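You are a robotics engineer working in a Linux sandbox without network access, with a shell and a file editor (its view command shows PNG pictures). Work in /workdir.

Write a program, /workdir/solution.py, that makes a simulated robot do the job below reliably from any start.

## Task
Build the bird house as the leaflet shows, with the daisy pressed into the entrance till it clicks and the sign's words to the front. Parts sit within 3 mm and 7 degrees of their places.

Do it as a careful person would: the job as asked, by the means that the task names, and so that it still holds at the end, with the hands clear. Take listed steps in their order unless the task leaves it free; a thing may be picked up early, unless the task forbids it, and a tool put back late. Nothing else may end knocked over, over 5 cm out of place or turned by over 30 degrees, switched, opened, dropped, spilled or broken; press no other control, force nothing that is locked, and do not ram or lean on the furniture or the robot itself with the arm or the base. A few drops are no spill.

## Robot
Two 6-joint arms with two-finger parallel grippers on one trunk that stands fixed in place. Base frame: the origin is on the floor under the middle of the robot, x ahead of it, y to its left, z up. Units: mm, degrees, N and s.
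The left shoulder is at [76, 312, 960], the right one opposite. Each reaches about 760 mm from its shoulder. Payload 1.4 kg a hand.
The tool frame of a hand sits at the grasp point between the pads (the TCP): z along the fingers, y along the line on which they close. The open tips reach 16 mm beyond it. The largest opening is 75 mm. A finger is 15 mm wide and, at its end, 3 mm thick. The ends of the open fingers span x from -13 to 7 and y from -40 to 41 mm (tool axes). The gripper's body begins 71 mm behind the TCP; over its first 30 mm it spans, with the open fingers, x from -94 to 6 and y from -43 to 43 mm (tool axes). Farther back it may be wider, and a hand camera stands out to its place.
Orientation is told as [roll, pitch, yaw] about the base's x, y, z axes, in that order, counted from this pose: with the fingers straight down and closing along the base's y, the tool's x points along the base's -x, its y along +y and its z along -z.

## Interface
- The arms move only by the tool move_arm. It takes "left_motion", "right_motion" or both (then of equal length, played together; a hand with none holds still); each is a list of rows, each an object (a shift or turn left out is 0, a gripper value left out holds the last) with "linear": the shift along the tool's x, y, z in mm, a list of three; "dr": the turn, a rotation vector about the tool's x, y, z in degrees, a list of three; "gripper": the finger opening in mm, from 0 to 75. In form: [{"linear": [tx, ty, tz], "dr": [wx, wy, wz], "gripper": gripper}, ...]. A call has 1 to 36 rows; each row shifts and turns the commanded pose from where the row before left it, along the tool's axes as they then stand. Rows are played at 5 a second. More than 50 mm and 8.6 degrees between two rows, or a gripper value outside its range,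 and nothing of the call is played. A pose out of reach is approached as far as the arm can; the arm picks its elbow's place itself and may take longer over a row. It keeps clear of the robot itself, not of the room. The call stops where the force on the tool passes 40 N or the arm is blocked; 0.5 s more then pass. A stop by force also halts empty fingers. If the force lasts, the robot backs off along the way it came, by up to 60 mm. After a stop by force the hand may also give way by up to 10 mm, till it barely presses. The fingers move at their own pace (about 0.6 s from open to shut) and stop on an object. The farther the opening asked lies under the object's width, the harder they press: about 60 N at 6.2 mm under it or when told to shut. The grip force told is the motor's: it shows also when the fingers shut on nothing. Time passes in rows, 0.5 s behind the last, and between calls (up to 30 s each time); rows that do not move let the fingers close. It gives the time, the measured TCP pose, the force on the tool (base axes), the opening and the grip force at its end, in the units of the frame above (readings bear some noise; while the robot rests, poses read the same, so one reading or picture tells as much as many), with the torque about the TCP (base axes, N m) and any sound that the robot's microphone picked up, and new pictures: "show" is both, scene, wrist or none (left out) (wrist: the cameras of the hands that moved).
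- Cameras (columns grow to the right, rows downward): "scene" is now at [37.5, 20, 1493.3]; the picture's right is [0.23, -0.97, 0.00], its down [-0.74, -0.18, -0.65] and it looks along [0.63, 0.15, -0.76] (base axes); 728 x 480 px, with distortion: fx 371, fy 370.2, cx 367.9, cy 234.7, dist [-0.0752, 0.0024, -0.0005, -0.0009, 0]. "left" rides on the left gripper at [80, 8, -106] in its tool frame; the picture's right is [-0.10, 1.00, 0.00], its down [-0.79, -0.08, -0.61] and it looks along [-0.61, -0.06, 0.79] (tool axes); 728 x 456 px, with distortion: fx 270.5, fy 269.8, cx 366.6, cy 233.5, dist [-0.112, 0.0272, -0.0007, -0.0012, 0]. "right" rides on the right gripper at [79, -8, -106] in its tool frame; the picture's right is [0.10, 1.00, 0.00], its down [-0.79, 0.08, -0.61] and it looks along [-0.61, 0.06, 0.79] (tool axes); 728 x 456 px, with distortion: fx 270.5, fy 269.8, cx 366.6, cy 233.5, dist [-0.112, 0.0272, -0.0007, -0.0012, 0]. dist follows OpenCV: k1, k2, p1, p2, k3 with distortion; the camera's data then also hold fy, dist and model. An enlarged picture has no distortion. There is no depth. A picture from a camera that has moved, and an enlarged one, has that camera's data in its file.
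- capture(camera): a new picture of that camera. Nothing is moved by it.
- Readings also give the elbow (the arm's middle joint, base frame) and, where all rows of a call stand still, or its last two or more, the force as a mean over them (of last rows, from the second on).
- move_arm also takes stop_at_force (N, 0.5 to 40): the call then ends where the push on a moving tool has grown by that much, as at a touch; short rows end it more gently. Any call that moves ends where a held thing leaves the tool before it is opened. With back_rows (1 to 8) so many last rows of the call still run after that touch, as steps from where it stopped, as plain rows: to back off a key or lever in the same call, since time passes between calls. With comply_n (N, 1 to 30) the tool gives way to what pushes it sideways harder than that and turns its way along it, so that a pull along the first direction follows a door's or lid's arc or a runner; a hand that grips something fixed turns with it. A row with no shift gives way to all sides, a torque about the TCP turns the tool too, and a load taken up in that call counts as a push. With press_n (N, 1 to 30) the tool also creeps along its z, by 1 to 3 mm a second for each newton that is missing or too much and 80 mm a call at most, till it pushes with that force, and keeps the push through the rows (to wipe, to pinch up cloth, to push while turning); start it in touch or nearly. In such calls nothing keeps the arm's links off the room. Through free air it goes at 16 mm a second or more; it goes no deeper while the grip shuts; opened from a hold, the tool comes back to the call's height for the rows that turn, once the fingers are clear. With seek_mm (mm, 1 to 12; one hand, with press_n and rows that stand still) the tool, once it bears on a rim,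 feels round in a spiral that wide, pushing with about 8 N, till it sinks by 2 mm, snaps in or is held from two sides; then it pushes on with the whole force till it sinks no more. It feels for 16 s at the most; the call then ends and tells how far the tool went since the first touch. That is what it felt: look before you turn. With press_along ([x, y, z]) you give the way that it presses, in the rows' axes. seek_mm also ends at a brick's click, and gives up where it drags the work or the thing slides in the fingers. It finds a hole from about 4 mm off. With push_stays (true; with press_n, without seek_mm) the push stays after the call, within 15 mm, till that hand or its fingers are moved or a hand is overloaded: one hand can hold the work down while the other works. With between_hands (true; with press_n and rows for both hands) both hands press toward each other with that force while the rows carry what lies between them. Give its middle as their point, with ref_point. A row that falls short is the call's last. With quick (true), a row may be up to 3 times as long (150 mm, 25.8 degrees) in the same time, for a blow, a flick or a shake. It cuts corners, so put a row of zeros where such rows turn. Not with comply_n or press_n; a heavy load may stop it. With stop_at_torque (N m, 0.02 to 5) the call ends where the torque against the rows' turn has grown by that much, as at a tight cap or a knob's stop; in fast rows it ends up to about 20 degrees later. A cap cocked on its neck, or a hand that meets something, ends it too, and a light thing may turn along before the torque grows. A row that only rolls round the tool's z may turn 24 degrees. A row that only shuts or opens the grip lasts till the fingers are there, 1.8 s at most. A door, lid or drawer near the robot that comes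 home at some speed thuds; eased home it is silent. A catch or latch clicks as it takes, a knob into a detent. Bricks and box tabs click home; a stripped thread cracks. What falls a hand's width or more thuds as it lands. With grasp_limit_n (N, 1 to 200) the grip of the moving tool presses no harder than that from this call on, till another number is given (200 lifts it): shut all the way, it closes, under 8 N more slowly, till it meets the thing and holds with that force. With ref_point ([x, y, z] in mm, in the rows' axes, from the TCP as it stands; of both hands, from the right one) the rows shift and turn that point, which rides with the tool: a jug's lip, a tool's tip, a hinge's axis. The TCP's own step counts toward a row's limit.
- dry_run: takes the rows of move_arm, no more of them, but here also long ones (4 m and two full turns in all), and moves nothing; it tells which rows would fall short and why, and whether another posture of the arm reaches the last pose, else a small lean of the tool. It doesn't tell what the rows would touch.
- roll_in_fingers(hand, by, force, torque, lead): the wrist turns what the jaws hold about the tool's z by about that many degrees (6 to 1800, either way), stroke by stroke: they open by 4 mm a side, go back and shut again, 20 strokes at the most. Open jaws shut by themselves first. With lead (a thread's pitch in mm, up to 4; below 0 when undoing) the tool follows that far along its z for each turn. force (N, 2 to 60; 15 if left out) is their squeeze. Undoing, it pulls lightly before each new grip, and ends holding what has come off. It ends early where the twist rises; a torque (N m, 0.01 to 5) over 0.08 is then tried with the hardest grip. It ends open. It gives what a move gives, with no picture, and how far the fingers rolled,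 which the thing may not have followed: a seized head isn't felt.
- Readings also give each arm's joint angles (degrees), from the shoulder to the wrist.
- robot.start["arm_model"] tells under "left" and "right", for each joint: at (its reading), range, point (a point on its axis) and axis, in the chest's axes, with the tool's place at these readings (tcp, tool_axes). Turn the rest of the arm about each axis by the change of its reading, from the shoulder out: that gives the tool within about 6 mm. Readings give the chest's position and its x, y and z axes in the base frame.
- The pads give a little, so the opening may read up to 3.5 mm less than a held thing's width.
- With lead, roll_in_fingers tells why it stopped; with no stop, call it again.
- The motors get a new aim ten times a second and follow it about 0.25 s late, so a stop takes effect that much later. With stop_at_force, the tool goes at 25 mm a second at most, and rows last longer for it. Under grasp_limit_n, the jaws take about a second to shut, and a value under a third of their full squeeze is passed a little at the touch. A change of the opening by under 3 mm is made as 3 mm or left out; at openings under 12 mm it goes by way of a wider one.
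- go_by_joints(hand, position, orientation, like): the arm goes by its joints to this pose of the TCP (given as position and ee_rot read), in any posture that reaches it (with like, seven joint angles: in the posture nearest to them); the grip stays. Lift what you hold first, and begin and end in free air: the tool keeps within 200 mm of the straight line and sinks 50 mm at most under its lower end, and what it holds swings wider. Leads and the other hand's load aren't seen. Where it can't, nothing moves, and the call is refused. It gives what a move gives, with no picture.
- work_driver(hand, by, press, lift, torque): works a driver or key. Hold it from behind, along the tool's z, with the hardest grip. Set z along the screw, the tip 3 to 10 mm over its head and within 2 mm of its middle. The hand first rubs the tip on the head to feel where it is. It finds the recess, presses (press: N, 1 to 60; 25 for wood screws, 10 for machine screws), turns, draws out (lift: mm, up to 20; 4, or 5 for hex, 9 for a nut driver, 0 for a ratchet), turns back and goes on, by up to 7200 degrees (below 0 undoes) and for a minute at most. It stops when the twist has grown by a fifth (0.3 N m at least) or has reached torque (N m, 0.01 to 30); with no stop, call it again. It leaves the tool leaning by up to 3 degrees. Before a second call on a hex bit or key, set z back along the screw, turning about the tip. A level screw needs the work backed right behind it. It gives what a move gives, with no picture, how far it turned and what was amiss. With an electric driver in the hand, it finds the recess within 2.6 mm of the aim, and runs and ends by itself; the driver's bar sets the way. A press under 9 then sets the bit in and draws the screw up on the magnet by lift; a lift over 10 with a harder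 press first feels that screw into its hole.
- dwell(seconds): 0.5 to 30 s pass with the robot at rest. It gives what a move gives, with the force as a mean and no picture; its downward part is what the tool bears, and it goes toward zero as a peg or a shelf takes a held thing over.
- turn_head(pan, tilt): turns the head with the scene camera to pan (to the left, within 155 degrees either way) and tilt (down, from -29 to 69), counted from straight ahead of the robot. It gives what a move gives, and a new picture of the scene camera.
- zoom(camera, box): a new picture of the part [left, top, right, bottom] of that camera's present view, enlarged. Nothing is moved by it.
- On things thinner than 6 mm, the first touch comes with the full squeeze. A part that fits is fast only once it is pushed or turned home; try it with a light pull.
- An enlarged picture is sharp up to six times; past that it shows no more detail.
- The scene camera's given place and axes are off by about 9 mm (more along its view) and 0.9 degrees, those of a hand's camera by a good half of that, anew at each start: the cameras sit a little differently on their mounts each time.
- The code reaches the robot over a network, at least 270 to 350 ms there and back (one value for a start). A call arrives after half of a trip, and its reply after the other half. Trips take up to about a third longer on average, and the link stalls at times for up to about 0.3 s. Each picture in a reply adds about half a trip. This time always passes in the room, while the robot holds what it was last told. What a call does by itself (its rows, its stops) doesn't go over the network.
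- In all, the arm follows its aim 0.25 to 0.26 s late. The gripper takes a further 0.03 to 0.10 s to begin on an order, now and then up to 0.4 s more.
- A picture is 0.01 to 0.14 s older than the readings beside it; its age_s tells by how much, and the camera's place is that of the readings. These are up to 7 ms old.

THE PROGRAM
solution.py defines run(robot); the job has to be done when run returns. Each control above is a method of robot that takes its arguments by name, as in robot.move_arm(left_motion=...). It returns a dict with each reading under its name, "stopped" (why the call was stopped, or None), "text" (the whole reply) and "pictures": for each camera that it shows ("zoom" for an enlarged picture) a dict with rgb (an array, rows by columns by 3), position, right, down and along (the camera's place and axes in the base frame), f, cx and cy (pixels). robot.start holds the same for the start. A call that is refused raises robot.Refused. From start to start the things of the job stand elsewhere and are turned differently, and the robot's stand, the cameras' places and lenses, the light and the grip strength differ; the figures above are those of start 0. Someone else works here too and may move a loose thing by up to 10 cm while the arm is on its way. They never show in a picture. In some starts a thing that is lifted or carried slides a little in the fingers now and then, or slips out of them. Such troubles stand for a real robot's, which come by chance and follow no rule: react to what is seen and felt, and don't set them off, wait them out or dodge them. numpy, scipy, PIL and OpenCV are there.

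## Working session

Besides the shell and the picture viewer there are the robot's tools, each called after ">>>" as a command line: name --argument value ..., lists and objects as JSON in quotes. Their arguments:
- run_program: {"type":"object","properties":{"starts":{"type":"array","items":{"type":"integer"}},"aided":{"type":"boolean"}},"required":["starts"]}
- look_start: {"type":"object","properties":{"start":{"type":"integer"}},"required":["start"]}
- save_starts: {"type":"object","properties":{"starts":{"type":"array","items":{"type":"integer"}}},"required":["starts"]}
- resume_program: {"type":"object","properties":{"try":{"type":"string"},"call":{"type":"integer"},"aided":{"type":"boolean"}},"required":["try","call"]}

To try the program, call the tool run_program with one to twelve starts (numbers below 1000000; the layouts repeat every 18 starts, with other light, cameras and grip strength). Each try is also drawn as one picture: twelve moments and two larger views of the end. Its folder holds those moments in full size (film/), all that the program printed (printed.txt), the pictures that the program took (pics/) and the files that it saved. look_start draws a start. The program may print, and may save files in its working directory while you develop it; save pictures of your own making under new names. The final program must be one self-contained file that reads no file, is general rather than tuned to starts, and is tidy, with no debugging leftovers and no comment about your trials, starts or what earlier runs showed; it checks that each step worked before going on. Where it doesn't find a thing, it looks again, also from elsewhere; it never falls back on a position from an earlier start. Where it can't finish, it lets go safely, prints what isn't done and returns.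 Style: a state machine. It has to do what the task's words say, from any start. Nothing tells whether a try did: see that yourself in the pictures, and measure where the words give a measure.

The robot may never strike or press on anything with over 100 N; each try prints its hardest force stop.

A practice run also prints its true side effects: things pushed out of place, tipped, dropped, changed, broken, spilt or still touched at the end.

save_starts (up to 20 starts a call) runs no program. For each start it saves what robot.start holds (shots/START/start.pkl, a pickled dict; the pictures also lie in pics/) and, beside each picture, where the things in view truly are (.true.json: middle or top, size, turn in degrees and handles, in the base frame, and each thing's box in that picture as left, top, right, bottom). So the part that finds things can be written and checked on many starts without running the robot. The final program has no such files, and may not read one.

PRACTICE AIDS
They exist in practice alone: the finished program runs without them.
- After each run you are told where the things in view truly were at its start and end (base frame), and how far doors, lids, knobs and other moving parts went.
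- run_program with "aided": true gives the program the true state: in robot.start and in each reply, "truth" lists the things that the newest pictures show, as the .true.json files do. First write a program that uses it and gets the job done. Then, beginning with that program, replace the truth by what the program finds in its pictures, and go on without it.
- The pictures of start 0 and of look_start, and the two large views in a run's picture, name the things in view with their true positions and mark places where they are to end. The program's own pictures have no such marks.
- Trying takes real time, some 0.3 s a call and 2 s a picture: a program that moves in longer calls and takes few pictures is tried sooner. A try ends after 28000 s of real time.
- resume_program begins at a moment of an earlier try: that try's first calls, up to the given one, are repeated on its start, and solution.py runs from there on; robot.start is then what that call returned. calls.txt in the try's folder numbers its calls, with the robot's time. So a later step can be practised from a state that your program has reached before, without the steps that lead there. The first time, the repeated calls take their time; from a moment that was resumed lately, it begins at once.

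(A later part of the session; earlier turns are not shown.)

```bash
cd /workdir; cat src/g_hand.py
```

```text
# ---------------------------------------------------------------- what a hand can do

# Where the attempts to enter a place aim, in shares of the slack.
ASIDES = np.array([(0, 0)] * 6 + [(0, 1), (0, -1), (1, 0), (-1, 0), (0, 0)] * 3)


def nearest_twin(kind, pose, wanted):
    return min((pose @ twin for twin in kind.twins), key=lambda twin: norm(rotvec(inv(twin) @ wanted)))


class Hand(Arm):
    """An arm at work.

    While it holds a part, hold is that part's pose in the tool's frame. While it works close to things, refuge is a
    pose in free air that it can go straight back to, and idle is the lag that it has when it touches nothing.
    """

    def __init__(self, link, name, scene):
        super().__init__(link, name)
        self.scene, self.other = scene, None
        self.part = self.hold = self.first_hold = self.width = self.held_gap = self.refuge = None
        self.idle = np.eye(4)
        self.parked = tool_pose((190, 520 * self.side, 1020), 55 * self.side)

    def present_grasp(self):
        return Grasp(inv(self.hold), self.width)

    def balls(self, opening=None):
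        balls = hand_balls(max(self.gap, opening or 0))
        return np.concatenate([balls, placed(self.part.kind.balls, self.hold)[0]]) if self.part else balls

    def room(self, *but):
        other = self.other
        near = norm(other.pose[:3, 3] - other.parked[:3, 3]) > 60
        return Room(self.scene.obstacles(*but), arm_balls(other, other.joints, other.balls())[0] if near else None)

    def way_to(self, *goals, opening=None, margin=14.0):
        """Poses through free air to the first of the goals that the hand can reach; or None."""
        room, balls = self.room(), self.balls(opening)
        return next(filter(None, (route(self, goal, room, balls, margin) for goal in goals)), None)

    def travel(self, *goals, opening=None):
        poses = self.way_to(*goals, opening=opening) or self.way_to(*goals, opening=opening, margin=7.0)
        if poses is None:
            raise Trouble(f"the {self.name} arm finds no clear way")
        self.fly(*poses, opening=opening)

    def fly(self, *poses, **options):
        self.refuge = None
        done = self.go(*poses, **options)
        if norm(self.lag[:3, 3]) > 7 or norm(rotvec(self.lag)) > 2:
            self.aim = self.read
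        self.idle = self.lag
        self.check_grip()
        if not done:
            raise Trouble(f"the {self.name} arm was stopped on its way")

    def park(self):
        if norm(self.pose[:3, 3] - self.parked[:3, 3]) > 40:
            if self.scene.bases:
                self.travel(self.parked)
            else:
                self.fly(self.parked)

    def ease(self):
        """Takes all push off the hand."""
        self.play([between(self.aim, self.read @ self.idle, share) for share in (0.25, 0.5, 0.75, 1)])

    def back_off(self):
        """Gets out into free air, with the part that the hand still holds."""
        if self.refuge is not None:
            self.ease()
            if not self.part and self.held_gap and self.gap < self.held_gap + 3:
                self.grip(min(75, self.gap + 10))
            self.fly(self.refuge, speed=8, lag=self.idle)
        if self.scene.bases and self.way_to(self.parked, margin=7.0) is None:
            self.fly(shift(0, 0, 50) @ self.pose, speed=10, stop_at_force=15)

    def view(self, points=None, margin=12):
        """A picture of the hand's camera, placed in the base frame and enlarged to hold the points."""
        pose = self.pose
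        view = self.picture(None if points is None else apply(inv(pose), points), margin)
        view.pose = pose @ self.mount
        return view

    def in_view(self, *but, plate=None):
        """What may hide things from the hand's camera."""
        held = [(hand.part.kind.shape, hand.pose @ hand.hold) for hand in (self, self.other)
                if hand.part and hand.part not in but]
        return self.cover(self.pose) + self.other.cover(self.other.pose) + held + self.scene.cover(*but, plate=plate)

    def take_bearings(self):
        """Learns the arm's errors from looks at the plate."""
        plate, good = self.scene.bases["plate"], 0
        away = plate[:3, 3] - self.shoulder
        for swing, tilt, height in ((0, 12, 185), (-35, 8, 160), (35, 18, 150), (0, 35, 170), (-15, 15, 200),
                                    (20, 25, 190)):
            yaw = np.degrees(np.arctan2(away[1], away[0])) + swing * self.side
            reach = apply(standing(*away, yaw), (-60 - 2 * tilt, 0, 0)) * (1, 1, 0)
            place = self.shoulder * (1, 1, 0) + unit(reach) * min(norm(reach), 420 + 2 * tilt)
            poses = self.way_to(*[tool_pose(place + Z * (PLATE_TOP + height + up), yaw, tilt) for up in (0, 40)],
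                                margin=18 if good else 35)
            if poses is None:
                continue
            self.fly(*poses)
            if not good and not self.calibrate():
                continue
            doubt = 0.4 if good else 1.0
            seen = locate([self.view(apply(plate, PLATE.points), 45 * doubt)], PLATE, plate,
                          np.array((20, 20, 12, 4, 4, 5)) * doubt,
                          flat_span(*np.array((42, 2, 8, 2)) * doubt), self.in_view("plate"))
            if seen.support > 0.6:
                self.learn(plate @ inv(seen.pose) @ self.pose)
                good += 1
                if good == 3:
                    return
        if not good:
            raise Trouble(f"the {self.name} hand's camera does not find the plate")

    # ------------------------------------------------------------ seeing things from close by

    def sight_base(self, views, name, pose):
        """The pose of a board or the plate, from its own edges or else from what is built on it; or None."""
        spread, span = (5, 5, 3, 0.7, 0.7, 2), flat_span(10, 1, 4, 1)
        seen = locate(views, BASES[name], pose, spread, span,
                      self.in_view(name, plate=pose if name == "plate" else None))
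        built = [part for part in self.scene.standing() if part.step is not None]
        if name == "plate" and built and (seen.support < 0.7 or seen.shown < 25):
            seen = locate(views, self.scene.house(), pose, spread, span, self.in_view(*built, plate=pose))
        return seen.pose if seen.support > 0.45 else None

    def find(self, part, pose):
        """The pose of a standing or lying part; what it rests on helps to tell its height."""
        shape, name = part.kind.shape, self.scene.under(apply(pose, part.kind.shape.middle))
        views = [self.view(apply(pose, shape.points), 30), self.view()]
        spread, base = (4, 4, 3, 1.2, 1.2, 3), name and self.sight_base(views[::-1], name, self.scene.bases[name])
        if base is not None:
            pose, spread = base @ inv(self.scene.bases[name]) @ pose, (4, 4, 1.2, 1, 1, 3)
        seen = locate(views[:1], shape, pose, spread, flat_span(9, 0.7, 6, 2),
                      self.in_view(part, plate=base if name == "plate" else None))
        if seen.support < SURE:
            raise Trouble(f"the {part.kind.name} is not where it was")
        return seen.pose

    def sight_held(self, views):
        """Finds where the part sits in the fingers: near where it was taken, unless it has clearly slid."""
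        kind, hand, cover = self.part.kind, self.pose, self.in_view(self.part)
        before, lean = self.first_hold, 4 if kind.rolls else 0.8
        seen = locate(views, kind.shape, hand @ before, (1.5, 0.7, 1.5, lean, lean, lean),
                      ((1.5, 0.5), (1, 0.5), (1.5, 0.5), None, None, None), cover, hand)
        if seen.support < 0.75:
            guesses = [hand @ nudge((x, 0, z, 0, tilt, 0)) @ before @ turn(Z * roll)
                       for x in (-10, 0, 10) for z in (-10, 0, 10, 20, 30)[:3 if kind.rolls else 5]
                       for tilt in (-24, -12, 0, 12, 24) for roll in ((-16, -8, 0, 8, 16) if kind.rolls else (0,))]
            slid = locate(views, kind.shape, guesses, (5, 0.7, 5, lean, 6, lean),
                          ((5, 1), None, (5, 1), None, (6, 1.5), None), cover, hand)
            if slid.support > seen.support + 0.06:
                seen, self.first_hold = slid, inv(hand) @ slid.pose
        if seen.support < SURE:
            raise Trouble(f"the {kind.name} is not to be seen in the fingers")
        self.hold = inv(hand) @ seen.pose
        change = offset(inv(before), inv(self.first_hold))
        if norm(change[:3]) > 7 or norm(change[3:]) > (18 if kind.rolls else 7):
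            raise Trouble(f"the {kind.name} has slid in the fingers")

    def sight_place(self, plan, base):
        """Looks at the held part and at its place. Gives the base's pose and the part's goal, as seen from here."""
        kind, scene, place = self.part.kind, self.scene, plan.goal
        mouths = np.r_[apply(self.pose @ self.hold, kind.mouth),
                       apply(base @ place.slot @ shift(0, 0, place.sink), kind.mouth)]
        views = [self.view(), self.view((mouths[:, None] + 22 * np.r_[np.eye(3), -np.eye(3)]).reshape(-1, 3))]
        self.sight_held(views)
        base = self.sight_base(views, place.base, base)
        if base is None:
            raise Trouble("the plate or board is not where it was")
        strays = []
        for guide in map(scene.built, place.guides):
            pose = base @ guide.seat
            seen = locate(views, guide.kind.shape, pose, guide.kind.wobble, None, self.in_view(guide, plate=base), pose)
            if seen.support > 0.5:
                guide.seat = inv(base) @ seen.pose
            slot = STEPS[guide.step].slot
            strays.append(nearest_twin(guide.kind, guide.seat, slot) @ inv(slot))
        goal = place.slot
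        if len(strays) == 1:
            goal = strays[0] @ goal
        elif strays:
            ends = apply(goal @ shift(0, 0, place.sink), kind.mouth)
            a, b = (apply(stray, end) for stray, end in zip(strays, ends))
            swing = np.degrees(np.cross(unit(ends[1] - ends[0]), unit(b - a))[2])
            goal = shift((a + b) / 2 - ends.mean(0)) @ about(ends.mean(0), turn(Z * swing)) @ goal
        return base, nearest_twin(kind, base @ goal, plan.place.part)

    def sight_seat(self, part, plan):
        """Looks how a part that has been let go sits. Gives its pose on its base, and whether that is its place."""
        place, kind = plan.goal, part.kind
        known = self.scene.bases[place.base]
        views = [self.view(), self.view(apply(plan.place.part, kind.shape.points))]
        base = self.sight_base(views, place.base, known)
        if base is None:
            raise Trouble("the plate or board is not where it was")
        pose = base @ inv(known) @ plan.place.part
        seen = locate(views, kind.shape, pose, np.array(kind.wobble) * 2, ((2, 0.5), (2, 0.5), (12, 1), None, None, None),
                      self.in_view(part, plate=base if place.base == "plate" else None), pose)
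        if seen.support < SURE:
            raise Trouble(f"the {kind.name} is not to be seen in its place")
        miss = offset(pose @ shift(kind.shape.middle), seen.pose @ shift(kind.shape.middle))
        return inv(base) @ seen.pose, norm(miss[:3]) < 2.7 and norm(miss[3:]) < 6.3

    # ------------------------------------------------------------ taking and letting go

    def grasp(self, part, grasp, way):
        """Shuts the fingers on a part."""
        self.travel(shift(way.back) @ way.part @ grasp.hand, opening=opening_for(grasp, PICK_PLAY))
        hand = self.find(part, way.part) @ grasp.hand
        self.refuge = shift(way.back) @ hand
        self.go(*[shift(way.back * share) @ hand for share in (0.7, 0.35)], speed=12)
        self.go(hand, speed=8, lag=between(np.eye(4), self.lag, 0.7))
        self.settle(hand)
        self.idle = self.lag
        self.grip(0)
        self.hold = self.first_hold = nudge(offset(self.pose, hand) * (1, 0, 1, 0, 1, 0)) @ inv(grasp.hand)
        self.width, self.held_gap = grasp.width, self.gap
        if abs(self.gap - grasp.width + 1.6) > 3.2 or self.gap < 1.5:
            raise Trouble(f"the fingers missed the {part.kind.name}")

    def take(self, part, plan):
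        self.grasp(part, plan.grasp, plan.pick)
        self.part, part.held, hand = part, True, self.pose
        self.fly(shift(part.out / 2) @ hand, shift(part.out) @ hand, speed=9, lag=self.lag)

    def check_grip(self):
        if self.part and self.gap < max(1.0, self.held_gap - 8):
            part, self.part = self.part, None
            part.lose(self.pose)
            raise Trouble(f"the {part.kind.name} has slipped from the fingers")

    def let_go(self, grasp, way):
        """Opens the fingers and draws them away from the part."""
        self.grip(opening_for(grasp, PLACE_PLAY))
        if self.part:
            self.part.lose(way.part)
            self.part = None
        hand = self.pose
        self.fly(*[shift(way.back * share) @ hand for share in (0.3, 0.6, 1)], speed=10, lag=self.idle)

    # ------------------------------------------------------------ putting parts in

    def carry(self, plan):
        """Brings the held part before its place. Gives the base's pose as the hand's camera shows it."""
        place, out = plan.goal, plan.goal.out
        self.travel(*[shift(out + unit(out) * more) @ plan.place.part @ inv(self.hold) for more in (27, 12, 0)])
        known = self.scene.bases[place.base]
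        base, _ = self.sight_place(plan, known)
        if place.base == "plate" and (np.abs(offset(known, base)) < (5, 5, 5, 2, 2, 2)).all():
            before = self.pose
            self.learn(known @ inv(base) @ before)
            base = self.pose @ inv(before) @ base
        self.refuge = self.pose
        return base

    def height(self, goal):
        """How far the held part is from its goal, along the way in."""
        return (inv(goal) @ self.pose @ self.hold)[2, 3]

    def lead(self, goal, *heights):
        """Takes the aim, row by row, to where the held part has these heights."""
        hands = [goal @ shift(0, 0, height) @ inv(self.hold) for height in heights]
        self.play([read @ self.idle for read in self.reads_for(hands)])
        self.check_grip()

    def hover(self, goal, height):
        """Brings the held part to a height over its goal, always from above, so that the arm lags alike."""
        now, hand = self.height(goal), self.pose
        rise = [shift(goal[:3, 2] * (height + 12 - now)) @ hand] if now < height + 8 else []
        self.go(*rise, goal @ shift(0, 0, height + 10) @ inv(self.hold), speed=9, lag=self.idle)
        self.lead(goal, *[height + up for up in (6, 3, 1, 0)])
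        self.idle, self.refuge = self.lag, shift(goal[:3, 2] * 18) @ self.pose

    def enter(self, plan, base):
        """Tries till the held part has entered its place. Gives its goal."""
        kind, sink, touch = self.part.kind, plan.goal.sink, None
        goal = nearest_twin(kind, base @ plan.goal.slot, plan.place.part)
        for attempt, aside in enumerate(ASIDES):
            self.hover(goal, sink + (10 if attempt == 0 else 3.5))
            base, goal = self.sight_place(plan, base)
            if touch is not None:
                goal = goal @ shift(0, 0, (inv(goal) @ touch @ self.hold)[2, 3] - sink)
            miss = np.abs(apply(inv(goal) @ self.pose @ self.hold, kind.mouth) - kind.mouth)[:, :2]
            if (miss > kind.slack + 1.3).any() or not 0.5 < self.height(goal) - sink < 7:
                continue
            aim = goal @ shift(*aside * kind.slack, sink)
            for heights in ((1.5, 0.2, -1.2, -2.6), (-4, -5.5)):
                self.lead(aim, *heights)
                if self.height(aim) > 1.6 + 0.85 * heights[-1]:
                    touch = self.pose if abs(self.height(aim)) < 3.5 else None
                    break
            else:
                return goal
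        raise Trouble(f"the {kind.name} does not go in")

    def push_home(self, goal):
        """Lowers a part that has entered its place, presses it down and takes the push off it again."""
        axis, entered, start, force = goal[:3, 2], self.pose, self.height(goal), 0
        while force < 12 and (height := self.height(goal)) > -6:
            stride = np.clip(height + 1, 3, 6 if height > start - 4 else 12)
            self.go(*[shift(axis * (height - start - stride * share)) @ entered for share in (0.5, 1)], speed=6,
                    lag=self.idle @ self.strain(-axis * force))
            self.check_grip()
            if height - self.height(goal) < min(stride / 2, 2):
                if self.height(goal) < 5 and force:
                    break
                force += 4
        self.go(shift(axis * 2) @ self.pose, speed=6, lag=self.idle)
        if abs(self.height(goal)) > 5.5:
            raise Trouble(f"the {self.part.kind.name} sticks on its way in")

    def press_home(self, goal):
        """Presses the held part till it clicks, while the other hand holds the work down and against the push."""
        axis, helper = goal[:3, 2], self.other
        home, rest = self.reads_for([goal @ shift(0, 0, 1) @ inv(self.hold)])[0] @ self.idle, helper.aim

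        def press(force, weight=14):
            aims = {self: home @ self.strain(-axis * force), helper: rest @ helper.strain(axis * 0.7 * force - Z * weight)}
            rows = {f"{hand.name}_motion": hand.motion([between(hand.aim, aim, k / 4) for k in (1, 2, 3, 4, 4, 4)])
                    for hand, aim in aims.items()}
            reply = self.link.call("move_arm", **rows)
            for hand, aim in aims.items():
                hand.aim = aim if reply["stopped"] is None else hand.read
            return reply

        clicked = False
        for force in range(0, 37, 3):
            reply = press(force)
            clicked = re.search(r"heard:.*(snap|click)", reply["text"])
            if clicked or reply["stopped"] or self.height(goal) < -12:
                break
        for share in (0.7, 0.35, 0):
            if not reply["stopped"]:
                reply = press(force * share, 14 if share else 8)
        helper.ease()
        if not clicked:
            raise Trouble(f"the {self.part.kind.name} does not click")

    def lay_down(self, plan, base):
        """Lowers the held part onto a flat top."""
        for height in (12, -1.5):
            goal = nearest_twin(self.part.kind, base @ plan.goal.slot, plan.place.part)
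            self.go(shift(0, 0, height) @ goal @ inv(self.hold), speed=6, lag=self.idle)
            if height > 0:
                self.idle = self.lag
                base, _ = self.sight_place(plan, base)
        self.ease()

    # ------------------------------------------------------------ moving the plate

    def stroke(self, handle, goal):
        """How the hand gets the plate farthest toward a goal by a built-in part: cost, grasp, way and plate poses."""
        scene, plate = self.scene, self.scene.bases["plate"]
        slide, swing = goal[:3, 3] - plate[:3, 3], wrap(yaw_of(goal) - yaw_of(plate))
        path = [shift(slide * share) @ plate for share in np.linspace(0, 1, 2 + int(norm(slide) / 15))]
        path += [path[-1] @ turn(Z * swing * share) for share in np.linspace(0, 1, 2 + int(abs(swing) / 6))[1:]]
        usable, best = usable_grasps(self, handle.kind)[:8], None
        fixed = self.room("plate", *[part for part in scene.parts if part.step is not None])
        for twin in handle.kind.twins:
            found = ways(self, handle.kind, usable, scene.pose_of(handle), Z * 5, self.room(handle), PICK_PLAY, [twin])
            for grasp, way in found.items():
                hands = np.array(path) @ inv(plate) @ way.part @ grasp.hand
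                joints, slack = self.solve(np.r_[hands, shift(backs(hands[0])[1]) @ hands])
                fine = (slack > 7) & (fixed.gap(arm_balls(self, joints, hand_balls(40))) > 8)
                length = np.argmin(np.r_[fine.reshape(2, -1).all(0), False])
                cost = grasp.cost + way.cost - length
                if length > 1 and (best is None or cost < best[0]):
                    best = cost, grasp, way, path[:length]
        return best

    def shove(self, handle, grasp, way, path):
        """Takes the plate along a path by a built-in part."""
        self.grasp(handle, grasp, way)
        grip, self.refuge = inv(path[0]) @ self.pose, None
        self.go(*[shift(0, 0, -2) @ plate @ grip for plate in path[1:]], speed=10, lag=self.idle, stop_at_force=20)
        for last in (False, True):
            guess = self.pose @ inv(grip)
            seen = locate([self.view()], PLATE, guess, (6, 6, 2, 1, 1, 6), flat_span(14, 1, 14, 1.5),
                          self.in_view("plate", plate=guess))
            if seen.support < SURE:
                self.ease()
                break
            plate = self.scene.bases["plate"] = standing(*seen.pose[:2, 3], PLATE_TOP, yaw_of(seen.pose))
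            further = path[-1] @ inv(plate) @ self.pose
            if last or (np.abs(offset(plate, path[-1])) < (4, 4, 9, 9, 9, 2.5)).all() or self.solve([further])[1][0] < 2:
                upright = seen.pose @ inv(path[0]) @ way.part @ grasp.hand
                self.go(upright, speed=6, lag=self.idle)
                self.settle(upright, 1.5)
                self.idle = self.lag
                break
            self.go(further, speed=6, lag=self.lag)
        self.let_go(grasp, way._replace(back=backs(self.pose)[1]))
```

```bash
cd /workdir; cat src/h_job.py; cat dev/dry.py dev/probe.py dev/spy.py; ps aux | grep dry.py; cat /tmp/bash_jobs.1000/b070c2ebda6a/stderr | tail
```

```text
# ---------------------------------------------------------------- the job

PATIENCE = 10


class Job:
    """The state machine: each state is a method that gives the next one."""

    def __init__(self, robot):
        self.link = Link(robot)
        self.scene = Scene(self.link)
        self.hands = [Hand(self.link, name, self.scene) for name in ("left", "right")]
        for hand, other in zip(self.hands, self.hands[::-1]):
            hand.other = other
        self.unready = list(self.hands)
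        self.part = self.plan = self.steadying = self.base = None
        self.setbacks, self.fewest_open = 0, len(STEPS)

    def run(self, state):
        while state:
            try:
                state = state()
            except Trouble as trouble:
                print(f"Setback: {trouble}.")
                self.setbacks += 1
                state = self.recover if self.setbacks < PATIENCE else self.give_up

    def survey(self):
        for hand in self.hands:
            hand.park()
        self.scene.survey()
        return self.take_bearings if self.unready else self.choose

    def take_bearings(self):
        self.unready[0].take_bearings()
        self.unready.pop(0).park()
        return self.take_bearings if self.unready else self.survey

    def choose(self):
        """Picks the next step of the leaflet, the part for it and the way to get it there."""
        scene, steps = self.scene, self.scene.open_steps()
        if not steps:
            return self.finish
        if len(steps) < self.fewest_open:
            self.setbacks, self.fewest_open = 0, len(steps)
        kind, held = STEPS[steps[0]].kind, [hand.part for hand in self.hands if hand.part]
        astray = (np.abs(offset(scene.home(), scene.bases["plate"])) > (12, 12, 9, 9, 9, 6)).any()
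        can_shove = astray and not held and len(steps) < len(STEPS)
        if can_shove and steps[0] <= 4:
            return self.turn_plate
        goal = scene.slot(steps[0])
        if len(steps) == len(STEPS):
            goal = min(map(scene.slot, (2, 3)), key=lambda place: norm(place.pose[:3, 3] - self.hands[0].shoulder))
        parts = held or sorted((part for part in scene.standing() if part.kind is kind and part.step is None),
                               key=lambda part: norm(part.pose[:3, 3] - scene.bases["plate"][:3, 3]))
        if not parts:
            raise Trouble(f"no {kind.name} is to be seen")
        for planner in (self.plan_direct, self.plan_by_socket, self.plan_by_rest):
            for self.part in parts:
                self.plan = planner(self.part, goal) if self.part.kind is kind else None
                if self.plan:
                    return self.steady if held else self.pick
            if can_shove:
                return self.turn_plate
        raise Trouble(f"the {kind.name} cannot be brought to its place")

    def plan_direct(self, part, goal):
        hands = sorted(self.hands, key=lambda hand: norm(hand.shoulder - part.pose[:3, 3]))
        if part.kind is not A_DAISY:
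            return direct_plan(hands, part, goal, hands[0].room(part))
        gable = self.scene.built(goal.guides[0])
        for hand in hands:
            helper = hand.other
            found = ways(helper, gable.kind, STEADYING, self.scene.pose_of(gable), Z, helper.room(gable), PICK_PLAY)
            for grasp in sorted(found, key=lambda grasp: grasp.cost + found[grasp].cost)[:3]:
                balls = arm_balls(helper, helper.solve([found[grasp].part @ grasp.hand])[0], hand_balls(12))[0]
                if plan := direct_plan([hand], part, goal, Room(self.scene.obstacles(part), balls)):
                    self.steadying = gable, grasp, found[grasp]
                    return plan
        return None

    def plan_by_socket(self, part, goal):
        return detour_plan(self.hands, part, goal, self.scene.sockets(part, goal), self.hands[0].room(part))

    def plan_by_rest(self, part, goal):
        stops = self.scene.sockets(part, goal) + self.scene.rests(part)
        return detour_plan(self.hands, part, goal, stops, self.hands[0].room(part))

    @property
    def two_handed(self):
        return self.part.kind is A_DAISY and self.plan.goal.step is not None

    def turn_plate(self):
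        scene = self.scene
        strokes = [(stroke, hand, handle) for handle in map(scene.built, range(8)) if handle
                   for hand in self.hands if (stroke := hand.stroke(handle, scene.home()))]
        if not strokes:
            raise Trouble("the plate cannot be turned")
        stroke, hand, handle = min(strokes, key=lambda option: option[0][0])
        hand.shove(handle, *stroke[1:])
        return self.survey

    def pick(self):
        self.plan.arm.take(self.part, self.plan)
        return self.steady

    def steady(self):
        """The other hand takes hold of the gable into which the daisy is pressed."""
        if self.two_handed:
            self.plan.arm.other.grasp(*self.steadying)
        return self.carry

    def carry(self):
        self.base = self.plan.arm.carry(self.plan)
        return self.insert

    def insert(self):
        hand = self.plan.arm
        if not self.plan.goal.sink:
            hand.lay_down(self.plan, self.base)
        elif self.two_handed:
            hand.press_home(hand.enter(self.plan, self.base))
        else:
            hand.push_home(hand.enter(self.plan, self.base))
        return self.release

    def release(self):
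        self.plan.arm.let_go(self.plan.grasp, self.plan.place)
        if self.two_handed:
            self.plan.arm.other.let_go(*self.steadying[1:])
        return self.check

    def check(self):
        part, goal = self.part, self.plan.goal
        seat, right = self.plan.arm.sight_seat(part, self.plan)
        part.pose, part.out = self.scene.bases[goal.base] @ seat, goal.out
        if goal.step is not None:
            if not right:
                raise Trouble(f"the {part.kind.name} does not sit right")
            part.step, part.seat = goal.step, seat
        return self.survey

    def recover(self):
        for hand in sorted(self.hands, key=lambda hand: not hand.part):
            hand.back_off()
        return self.survey

    def finish(self):
        print("The bird house is built.")

    def give_up(self):
        print("Not done:", ", ".join(STEPS[step].kind.name for step in self.scene.open_steps()))


def run(robot):
    job = Job(robot)
    job.run(job.survey)
# kinematic dry run of the whole job: perfect arms, perfect vision
exec(open('/workdir/dev/off.py').read())
import types,traceback
class DryRobot:
    Refused=RuntimeError
    def __init__(s,i):
        s.start=start(i);s.state=dict(s.start);s.n=0;s.rows=0
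        s.ch={h:Chain(s.start['arm_model'][h],np.array(s.start['chest position'])) for h in('left','right')}
        s.T={h:frame(Rotation.from_euler('xyz',s.start[h+'_ee_rot'],degrees=True).as_matrix(),s.start[h+'_position'])@DOWN for h in s.ch}
        s.width={'left':0,'right':0}
    def move_arm(s,**k):
        s.n+=1;s.state=dict(s.state,stopped=None,text='')
        for h in s.ch:
            rows=k.get(h+'_motion',[]);s.rows+=len(rows);assert len(rows)<=36
            for r in rows:
                assert norm(r['linear'])<50 and norm(r['dr'])<8.6,r
                s.T[h]=s.T[h]@nudge(np.r_[r['linear'],r['dr']])
                if 'gripper' in r: s.state[h+'_finger_gap']=max(r['gripper'],s.width[h]-1)
            if rows:
                q,m=s.ch[h].solve(s.T[h]);assert m[0]<1 and s.ch[h].room(q)[0]>-1,('reach',m,q)
                s.state.update({h+'_position':s.T[h][:3,3].copy(),h+'_ee_rot':Rotation.from_matrix((s.T[h]@DOWN)[:3,:3]).as_euler('xyz',degrees=True),h+'_joint angles':np.insert(q[0],2,0)})
        return s.state
    def dwell(s,**k): return s.state
class SPY: _n=0
def locate(views,shape,g,*a,**k): return Sighting(np.reshape(g,(-1,4,4))[0],0.9,100)
Hand.view=lambda s,*a,**k:None
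Hand.calibrate=lambda s:True
Scene.close_view=lambda s,*a,**k:None
Hand.push_home=Hand.press_home=lambda s,goal:s.go(goal@inv(s.hold))
_g=Hand.grasp
def _grasp(s,part,grasp,way,*a,**k):
    s.link.robot.width[s.name]=grasp.width;OUT.append(f'{part.kind.name[:3]}:{s.name[0].upper()}{grasp.width:.0f}/{grasp.tilt}');return _g(s,part,grasp,way,*a,**k)
Hand.grasp=_grasp
_s=Hand.shove
def _shove(s,*a):
    _s(s,*a);OUT[-1]+=f'(turn>{yaw_of(s.scene.bases["plate"]):.0f})'
Hand.shove=_shove
_t=Hand.travel
def _travel(s,*a,**k):
    try: return _t(s,*a,**k)
    except Trouble: OUT.append('NOWAY@'+traceback.extract_stack()[-2].name);raise
Hand.travel=_travel
def dry(i,edit=None):
    global OUT
    OUT=[];r=DryRobot(i);job=Job(r);sc=job.scene;P,BL,BR,parts=layout(i)
    if not any(k is A_BIRD for k,_ in parts): parts.append((A_BIRD,BR@shift(100,85,12)))
    if not any(k is A_ROOF for k,_ in parts): parts.append((A_ROOF,BR@shift(-45,80,66)))
    if not any(k is A_DAISY for k,_ in parts): parts.append((A_DAISY,BR@shift(-30,-30,9)))
    def survey():
        if not sc.bases:
            sc.bases.update(plate=P,left=BL,right=BR)
            for p in sc.parts: p.pose=parts.pop([k is p.kind for k,_ in parts].index(True))[1]
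            if edit: edit(sc)
    sc.survey=survey;t=time.time()
    globals()['print']=lambda *a,**k:OUT.append(str(a[0])) if isinstance(a[0],str) and a[0].endswith('.') else None
    try: job.run(job.survey)
    except Exception: OUT.append(traceback.format_exc(limit=-3))
    del globals()['print']
    print(i,f'{time.time()-t:.0f}s calls={r.n} rows={r.rows} built={sum(p.step is not None for p in sc.parts)}',' '.join(OUT),flush=True)
if __name__=='__main__':
    for i in sys.argv[1:]: dry(int(i))


import pickle, base64, io, os, zlib
KN={'corner post':A_POST,'side wall':A_WALL,'plain gable':A_GABLE,'entrance gable':AN_ENTRANCE,'daisy ring':A_DAISY,'garden sign':A_SIGN,'picket fence':A_FENCE,'pitched roof':A_ROOF,'wooden bird':A_BIRD}
NAMES={id(k.shape):k.name for k in KN.values()};NAMES.update({id(v):k for k,v in BASES.items()})
_locate=locate
_vis=open('vision.txt','w')
def locate(views,shape,pose,spread,span=None,cover=(),axes=None):
    s=_locate(views,shape,pose,spread,span,cover,axes);pose=min(np.reshape(pose,(-1,4,4)),key=lambda p:norm(offset(p,s.pose)))
    _vis.write(f"{SPY._n} {NAMES.get(id(shape),'house')} sup={s.support:.2f} n={s.shown:.0f} d={offset(pose,s.pose)} at={s.pose[:3,3].round(1)} yaw={yaw_of(s.pose):.1f} up={s.pose[2,2]:.2f}\n");_vis.flush()
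    LOG.append((SPY._n,NAMES.get(id(shape),'house'),[(getattr(v,'call',None),v.pose) for v in views],pose,s.pose,s.support,axes))
    return s
_vinit=View.__init__
def _vi(self,picture): _vinit(self,picture);self.call=SPY._n
View.__init__=_vi
def note(*a): SPY._f.write('# '+' '.join(map(str,a))+'\n');SPY._f.flush()
_play=Arm.play
PLAYS=[]
def _p(s,*a,**k):
    r=_play(s,*a,**k);PLAYS.append((SPY._n,s.name,s.aim,s.read,s.joints,s.force,np.array(s.reading('ft_torque'))));return r
Arm.play=_p
def report(sc):
    print('bases',{k:(v[:2,3].round(1).tolist(),round(float(yaw_of(v)),1)) for k,v in sc.bases.items()})
    for p in sc.parts:
        T=sc.pose_of(p)
        print('  ',p.kind.name,p.step,None if T is None else (apply(T,p.kind.shape.middle).round(1),round(float(yaw_of(T)),1),round(float(np.degrees(np.arccos(min(1,T[2,2])))),1)))

class _Pk(pickle.Pickler):
    def persistent_id(s,o):
        if isinstance(o,Kind): return 'K'+o.name
        if isinstance(o,Link): return 'L'
        if isinstance(o,type) and globals().get(o.__name__) is o: return 'T'+o.__name__
        if isinstance(o,np.ndarray) and o.size>20000: return 'N'
class _Un(pickle.Unpickler):
    def persistent_load(s,i):
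        return {'K':lambda:[k for k in KN.values() if k.name==i[1:]][0],'L':lambda:s.link,'T':lambda:globals()[i[1:]],'N':lambda:None}[i[0]]()
def save_state(job,name):
    b=io.BytesIO();_Pk(b).dump(job);STATES[SPY._n,name]=zlib.compress(b.getvalue())
STATES={};RESUME=None
def resumed(robot):
    name,blob=RESUME;u=_Un(io.BytesIO(zlib.decompress(base64.b64decode(blob))));u.link=Link(robot);job=u.load();job.scene.chart=None
    if 'left_position' not in u.link.latest: u.link.call('dwell',seconds=0.5)
    return job,getattr(job,name)
def _wrap(name):
    f=getattr(Job,name)
    def g(s):
        note(name,s.part and s.part.kind.name,s.plan and s.plan.goal.step);save_state(s,name);return f(s)
    g.__name__=name;setattr(Job,name,g)
for _n,_f in list(vars(Job).items()):
    if callable(_f) and _f.__code__.co_argcount==1 and _n!='run': _wrap(_n)
_sp=Hand.sight_place
def _sight_place(s,plan,base):
    b,g=_sp(s,plan,base);P=s.pose@s.hold;k=s.part.kind
    note('  mouth',(apply(inv(g)@P,k.mouth)-k.mouth-(0,0,plan.goal.sink)).round(1).tolist(),'rot',rotvec(inv(g)@P).round(1),'lag',offset(s.read,s.aim).round(1)[:3]);return b,g
Hand.sight_place=_sight_place
_ld=Hand.lead
def _lead(s,goal,*c):
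    _ld(s,goal,*c)
    if c[-1]<0: note('  lead',round(c[-1],1),'->',offset(goal,s.pose@s.hold).round(1))
Hand.lead=_lead
_ph=Hand.push_home
def _push(s,goal,*a):
    try: _ph(s,goal,*a)
    finally: note('  push_home',offset(goal,s.pose@s.hold).round(1))
Hand.push_home=_push
_ss=Hand.sight_seat
def _seat(s,part,plan):
    r=_ss(s,part,plan);note('  seat',r[1],offset(nearest_twin(part.kind,plan.goal.slot,r[0]),r[0]).round(1));return r
Hand.sight_seat=_seat
_print=print
def print(*a,**k):
    _print(*a,**k)
    if a and str(a[0]).startswith('Setback'): note(*a);_print('   at call',SPY._n)
def run(robot):
    if RESUME: job,state=resumed(robot);job.run(state)
    else: job=Job(robot);job.run(job.survey)


import pickle, time, sys, traceback
np.set_printoptions(precision=2,suppress=True,linewidth=170)
LOG=[]
class Spy:
    def __init__(s,robot):
        s._r=robot;s.start=robot.start;s.Refused=robot.Refused;s._n=globals().get('CALL0',0);s._f=open('spy.txt','w');s.truth=robot.start.get('truth');s._t=0
    def __getattr__(s,name):
        def f(**k):
            r=getattr(s._r,name)(**k);s._n+=1
            if r.get('truth'): s.truth=r['truth']
            h='left' if 'left_motion' in k or k.get('camera')=='left' or k.get('hand')=='left' else 'right'
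            extra=[l for l in r['text'].split('\n') if not l.startswith(('time_s','left','right','chest','head pan'))]
            line=f"{s._n} {name} "+str({a:(len(b) if 'motion' in a else b) for a,b in k.items()})
            if 'left_position' in r:
                s._t=r['time_s']
                line+=f" t={r['time_s']} p={r[h+'_position']} r={r[h+'_ee_rot']} f={r[h+'_force']} gap={r[h+'_finger_gap']} g={r[h+'_grip_force']}"
                odd=[a for a in r if not a.startswith(('time_s','left','right','chest','head pan','text','pictures','truth','stopped'))]
                line+=f" stopped={r['stopped']} "+str({a:r[a] for a in odd})+' | '.join(extra)[:300]
            s._f.write(line+'\n');s._f.flush()
            return r
        return f
_run=run
def run(robot):
    global SPY
    SPY=Spy(robot)
    try: _run(SPY)
    except Exception: traceback.print_exc(file=sys.stdout)
    pickle.dump(LOG,open('log.pkl','wb'));pickle.dump((STATES,PLAYS),open('states.pkl','wb'))
    print('cpu',time.process_time(),'calls',SPY._n,'t',SPY._t)
agent     4723  0.0  0.0   4320  2700 ?        S    19:21   0:00 grep dry.py
```

```bash
cd /workdir; kill -- -$(cat /tmp/bash_jobs.1000/b070c2ebda6a/pid) 2>/dev/null; pkill -f dev/dry.py; cat dev/off.py; cat dev/dv.py; cat dev/show.py; cat sp.sh; ls dev runs shots; nproc
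```

```text
exec(open('/workdir/dev/dv.py').read())
class FR:
    def __init__(s,i): s.start=start(i)
KN={'corner post':A_POST,'side wall':A_WALL,'plain gable':A_GABLE,'entrance gable':AN_ENTRANCE,'daisy ring':A_DAISY,'garden sign':A_SIGN,'picket fence':A_FENCE,'pitched roof':A_ROOF,'wooden bird':A_BIRD}
def true_pose(t):
    k=KN[t['name']]
    if k is A_BIRD and t['tilt']>60: return standing(*t['centre'],t['yaw'])@turn(X*90)@shift(0.9,0,-11)
    T=standing(t['centre'][0],t['centre'][1],t['foot_top_z'][0]-k.shape.points[:,2].min(),t['yaw'])
    return T@shift(.9,0,0) if k is A_BIRD else T
def layout(i):
    T=truth(i);parts=[(KN[n],true_pose(t)) for n in KN for t in T.get(n,[])]
    t=T['lawn plate'][0];P=standing(*t['centre'][:2],766,t['yaw'])
    g=[p for k,p in parts if k is AN_ENTRANCE][0];BL=standing(g[0,3],g[1,3],756,yaw_of(g))@shift(-65,-90,0)
    s=[p for k,p in parts if k is A_SIGN]
    if s: BR=standing(s[0][0,3],s[0][1,3],756,yaw_of(s[0]))@shift(-95,30,0)
    else: BR=shift(0,-590,0)@BL
    for side,B in (('left',BL),('right',BR)):
        for k,p,_ in HOLDERS[side]:
            Q=B@shift(p)
            if k is not A_BIRD and not any(norm(q[:2,3]-Q[:2,3])<20 for _,q in parts): parts.append((k,Q))
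    return P,BL,BR,parts
def arms(i):
    l=Link(FR(i));return {h:Arm(l,h) for h in ('left','right')}

def sim(i,P2,only=None):
    P,BL,BR,parts=layout(i);A=arms(i);mid=(BL[:3,3]+BR[:3,3])/2
    fixed=SURROUNDINGS+[(SCENERY,shift(mid[0],mid[1],0)),(BOARDS['left'],BL),(BOARDS['right'],BR),(PLATE,P2)];done=[];out=[]
    for k,slot,_ in STEPS:
        c=[n for n,(kk,_) in enumerate(parts) if kk is k]
        if not c: out.append((k.name,None));done.append((k.solid,P2@slot));continue
        c.sort(key=lambda n:abs(parts[n][1][1,3]))
        if only is None or k in only:
            pl=[]
            for n in c[:2]:
                room=Room(fixed+done+[(kk.solid,q) for m,(kk,q) in enumerate(parts) if m!=n])
                p=direct_plan(sorted(A.values(),key=lambda a:norm(a.shoulder-parts[n][1][:3,3])),k,parts[n][1],Z*RISE,P2@slot,room)
                if p: pl.append((p.cost,n,p))
                if p and p.cost<3: break
            out.append((k.name,min(pl)[2] if pl else False));c=[min(pl)[1]] if pl else c
        parts.pop(c[0])
        done.append((k.solid,P2@slot))
    return out
def brief(out): return ' '.join(n[:3]+('?' if p is None else ' XX' if p is False else f':{p.arm.name[0].upper()}{p.grasp.width:.0f}/{p.grasp.tilt}({p.cost:.1f})') for n,p in out)
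import sys,glob,json,pickle,time
for f in sorted(glob.glob('/workdir/src/*.py')):
    exec(compile(open(f).read(),f,'exec'))
np.set_printoptions(precision=2,suppress=True,linewidth=170)
def load(p):
    p=p[:-4] if p.endswith('.png') else p
    d=json.load(open(p+'.json'));d['rgb']=cv2.imread(p+'.png')[...,::-1].copy();return View(d)
def draw(view,things,cover=(),s=1,im=None,color=(0,0,255)):
    if im is None: im=cv2.resize(view.rgb[...,::-1],None,fx=s,fy=s,interpolation=cv2.INTER_CUBIC)
    for sh,T in things:
        o=Outline(view,sh,T,cover)
        for p in o.pixels:
            q=(p+.5)*s-.5
            cv2.circle(im,(int(q[0]*16),int(q[1]*16)),10,color,-1,cv2.LINE_AA,4)
    return im
def sheet(ims,cols=2,name='v',size=None):
    size=size or ims[0].shape[1::-1]
    ims=[cv2.resize(i,size,interpolation=cv2.INTER_AREA) for i in ims]
    ims+=[np.zeros_like(ims[0])]*(-len(ims)%cols)
    cv2.imwrite(f'/workdir/dev/{name}.png',np.vstack([np.hstack(ims[i:i+cols]) for i in range(0,len(ims),cols)]))
def start(i): return pickle.load(open(f'/workdir/shots/{i}/start.pkl','rb'))
def truth(i):
    out={}
    for cam in ('scene','left','right'):
        for th in json.load(open(f'/workdir/shots/{i}/pics/000_{cam}.true.json'))['things']:
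            if th['centre'] not in [t['centre'] for t in out.get(th['name'],[])]: out.setdefault(th['name'],[]).append(th)
    return out
def asview(d):
    v=View.__new__(View);v.__dict__.update(d);return v
# usage: show.py run call [call...] : pictures used in the fits logged at these calls, with fitted outlines
exec(open('/workdir/dev/dv.py').read())
SH={k.name:k.shape for k in (A_POST,A_WALL,A_GABLE,AN_ENTRANCE,A_DAISY,A_SIGN,A_FENCE,A_ROOF,A_BIRD)};SH.update(BASES)
def pic(run,n):
    fs=sorted(glob.glob(f'/workdir/runs/{run}/pics/*.png'),key=lambda p:int(p.split('/')[-1].split('_')[0]));fs=[f for f in fs if '/000_' not in f]
    ns=[int(l.split()[0]) for l in open(f'/workdir/runs/{run}/spy.txt') if l.split()[1] in ('capture','zoom','turn_head')]
    return load(fs[len(fs)-len(ns)+ns.index(n)])
def show(run,calls,overlay=True,s=1):
    L=pickle.load(open(f'/workdir/runs/{run}/log.pkl','rb'));ims=[]
    for c in calls:
        es=[e for e in L if any(n==c for n,_ in e[2])]
        v=pic(run,c)
        im=cv2.resize(v.rgb[...,::-1],None,fx=s,fy=s,interpolation=cv2.INTER_CUBIC)
        if es and overlay:
            v.pose=[p for n,p in es[0][2] if n==c][0]
            things=[(SH[e[1]],e[4]) for e in es if e[1] in SH]
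            for k,t in enumerate(things): draw(v,[t],[o for o in things if o[0] is not t[0]],s,im,[(0,0,255),(255,0,0),(0,255,255),(255,0,255)][k%4])
        cv2.putText(im,str(c),(5,20),0,.7,(255,255,255),2);ims.append(im)
    return ims
if __name__=='__main__':
    a=sys.argv[1:];raw='raw' in a;a=[x for x in a if x!='raw']
    ims=show(a[0],[int(x) for x in a[1:]],not raw);sheet(ims,2 if len(ims)>1 else 1,size=(728,456))
#!/bin/bash
# sp.sh run from to : short spy log
awk -v a=${2:-0} -v b=${3:-99999} '$1!="#"{n=$1} n>=a && n<=b' runs/$1/spy.txt | grep -v -E "^[0-9]+ (capture|zoom)" | sed 's/stopped=None {}//; s/move_arm//; s/_motion//; s/ g=[0-9.]*//; s/[{}'"'"']//g; s/, / /g; s/  */ /g' | cut -c1-${4:-200}
dev:
base.py
cal.py
cal2.py
cal3.py
dry.py
dv.py
ex.py
ex2.py
ex3.py
ex4.py
ex5.py
ex6.py
ex7.py
ex8.py
ex9.py
fake.py
fing.py
fing2.py
kin.py
meas.py
off.py
probe.py
show.py
spy.py
starts0.png
starts1.png
starts2.png
t1.py
t2.py
t3.py
t4.py
t5.py
t6.py
t7.py
t8.py
v.png
v2.png
v3.png
v4.png

runs:
002_start0
003_start0
004_start0
004_start4
005_start3
006_start3
007_start2
008_start2
008_start20
009_start0
009_start1
009_start2
009_start3
009_start4
009_start5
009_start6
009_start7
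009_start8
010_start1
010_start13
010_start2
010_start6
010_start7
010_start8
011_start0
011_start2
012_start0
012_start8
013_start8
014_start0
014_start8
015_start26
016_start0
017_start0
018_start0
019_start0

shots:
0
1
10
11
12
13
14
15
16
17
2
3
4
5
6
7
8
9
2
```

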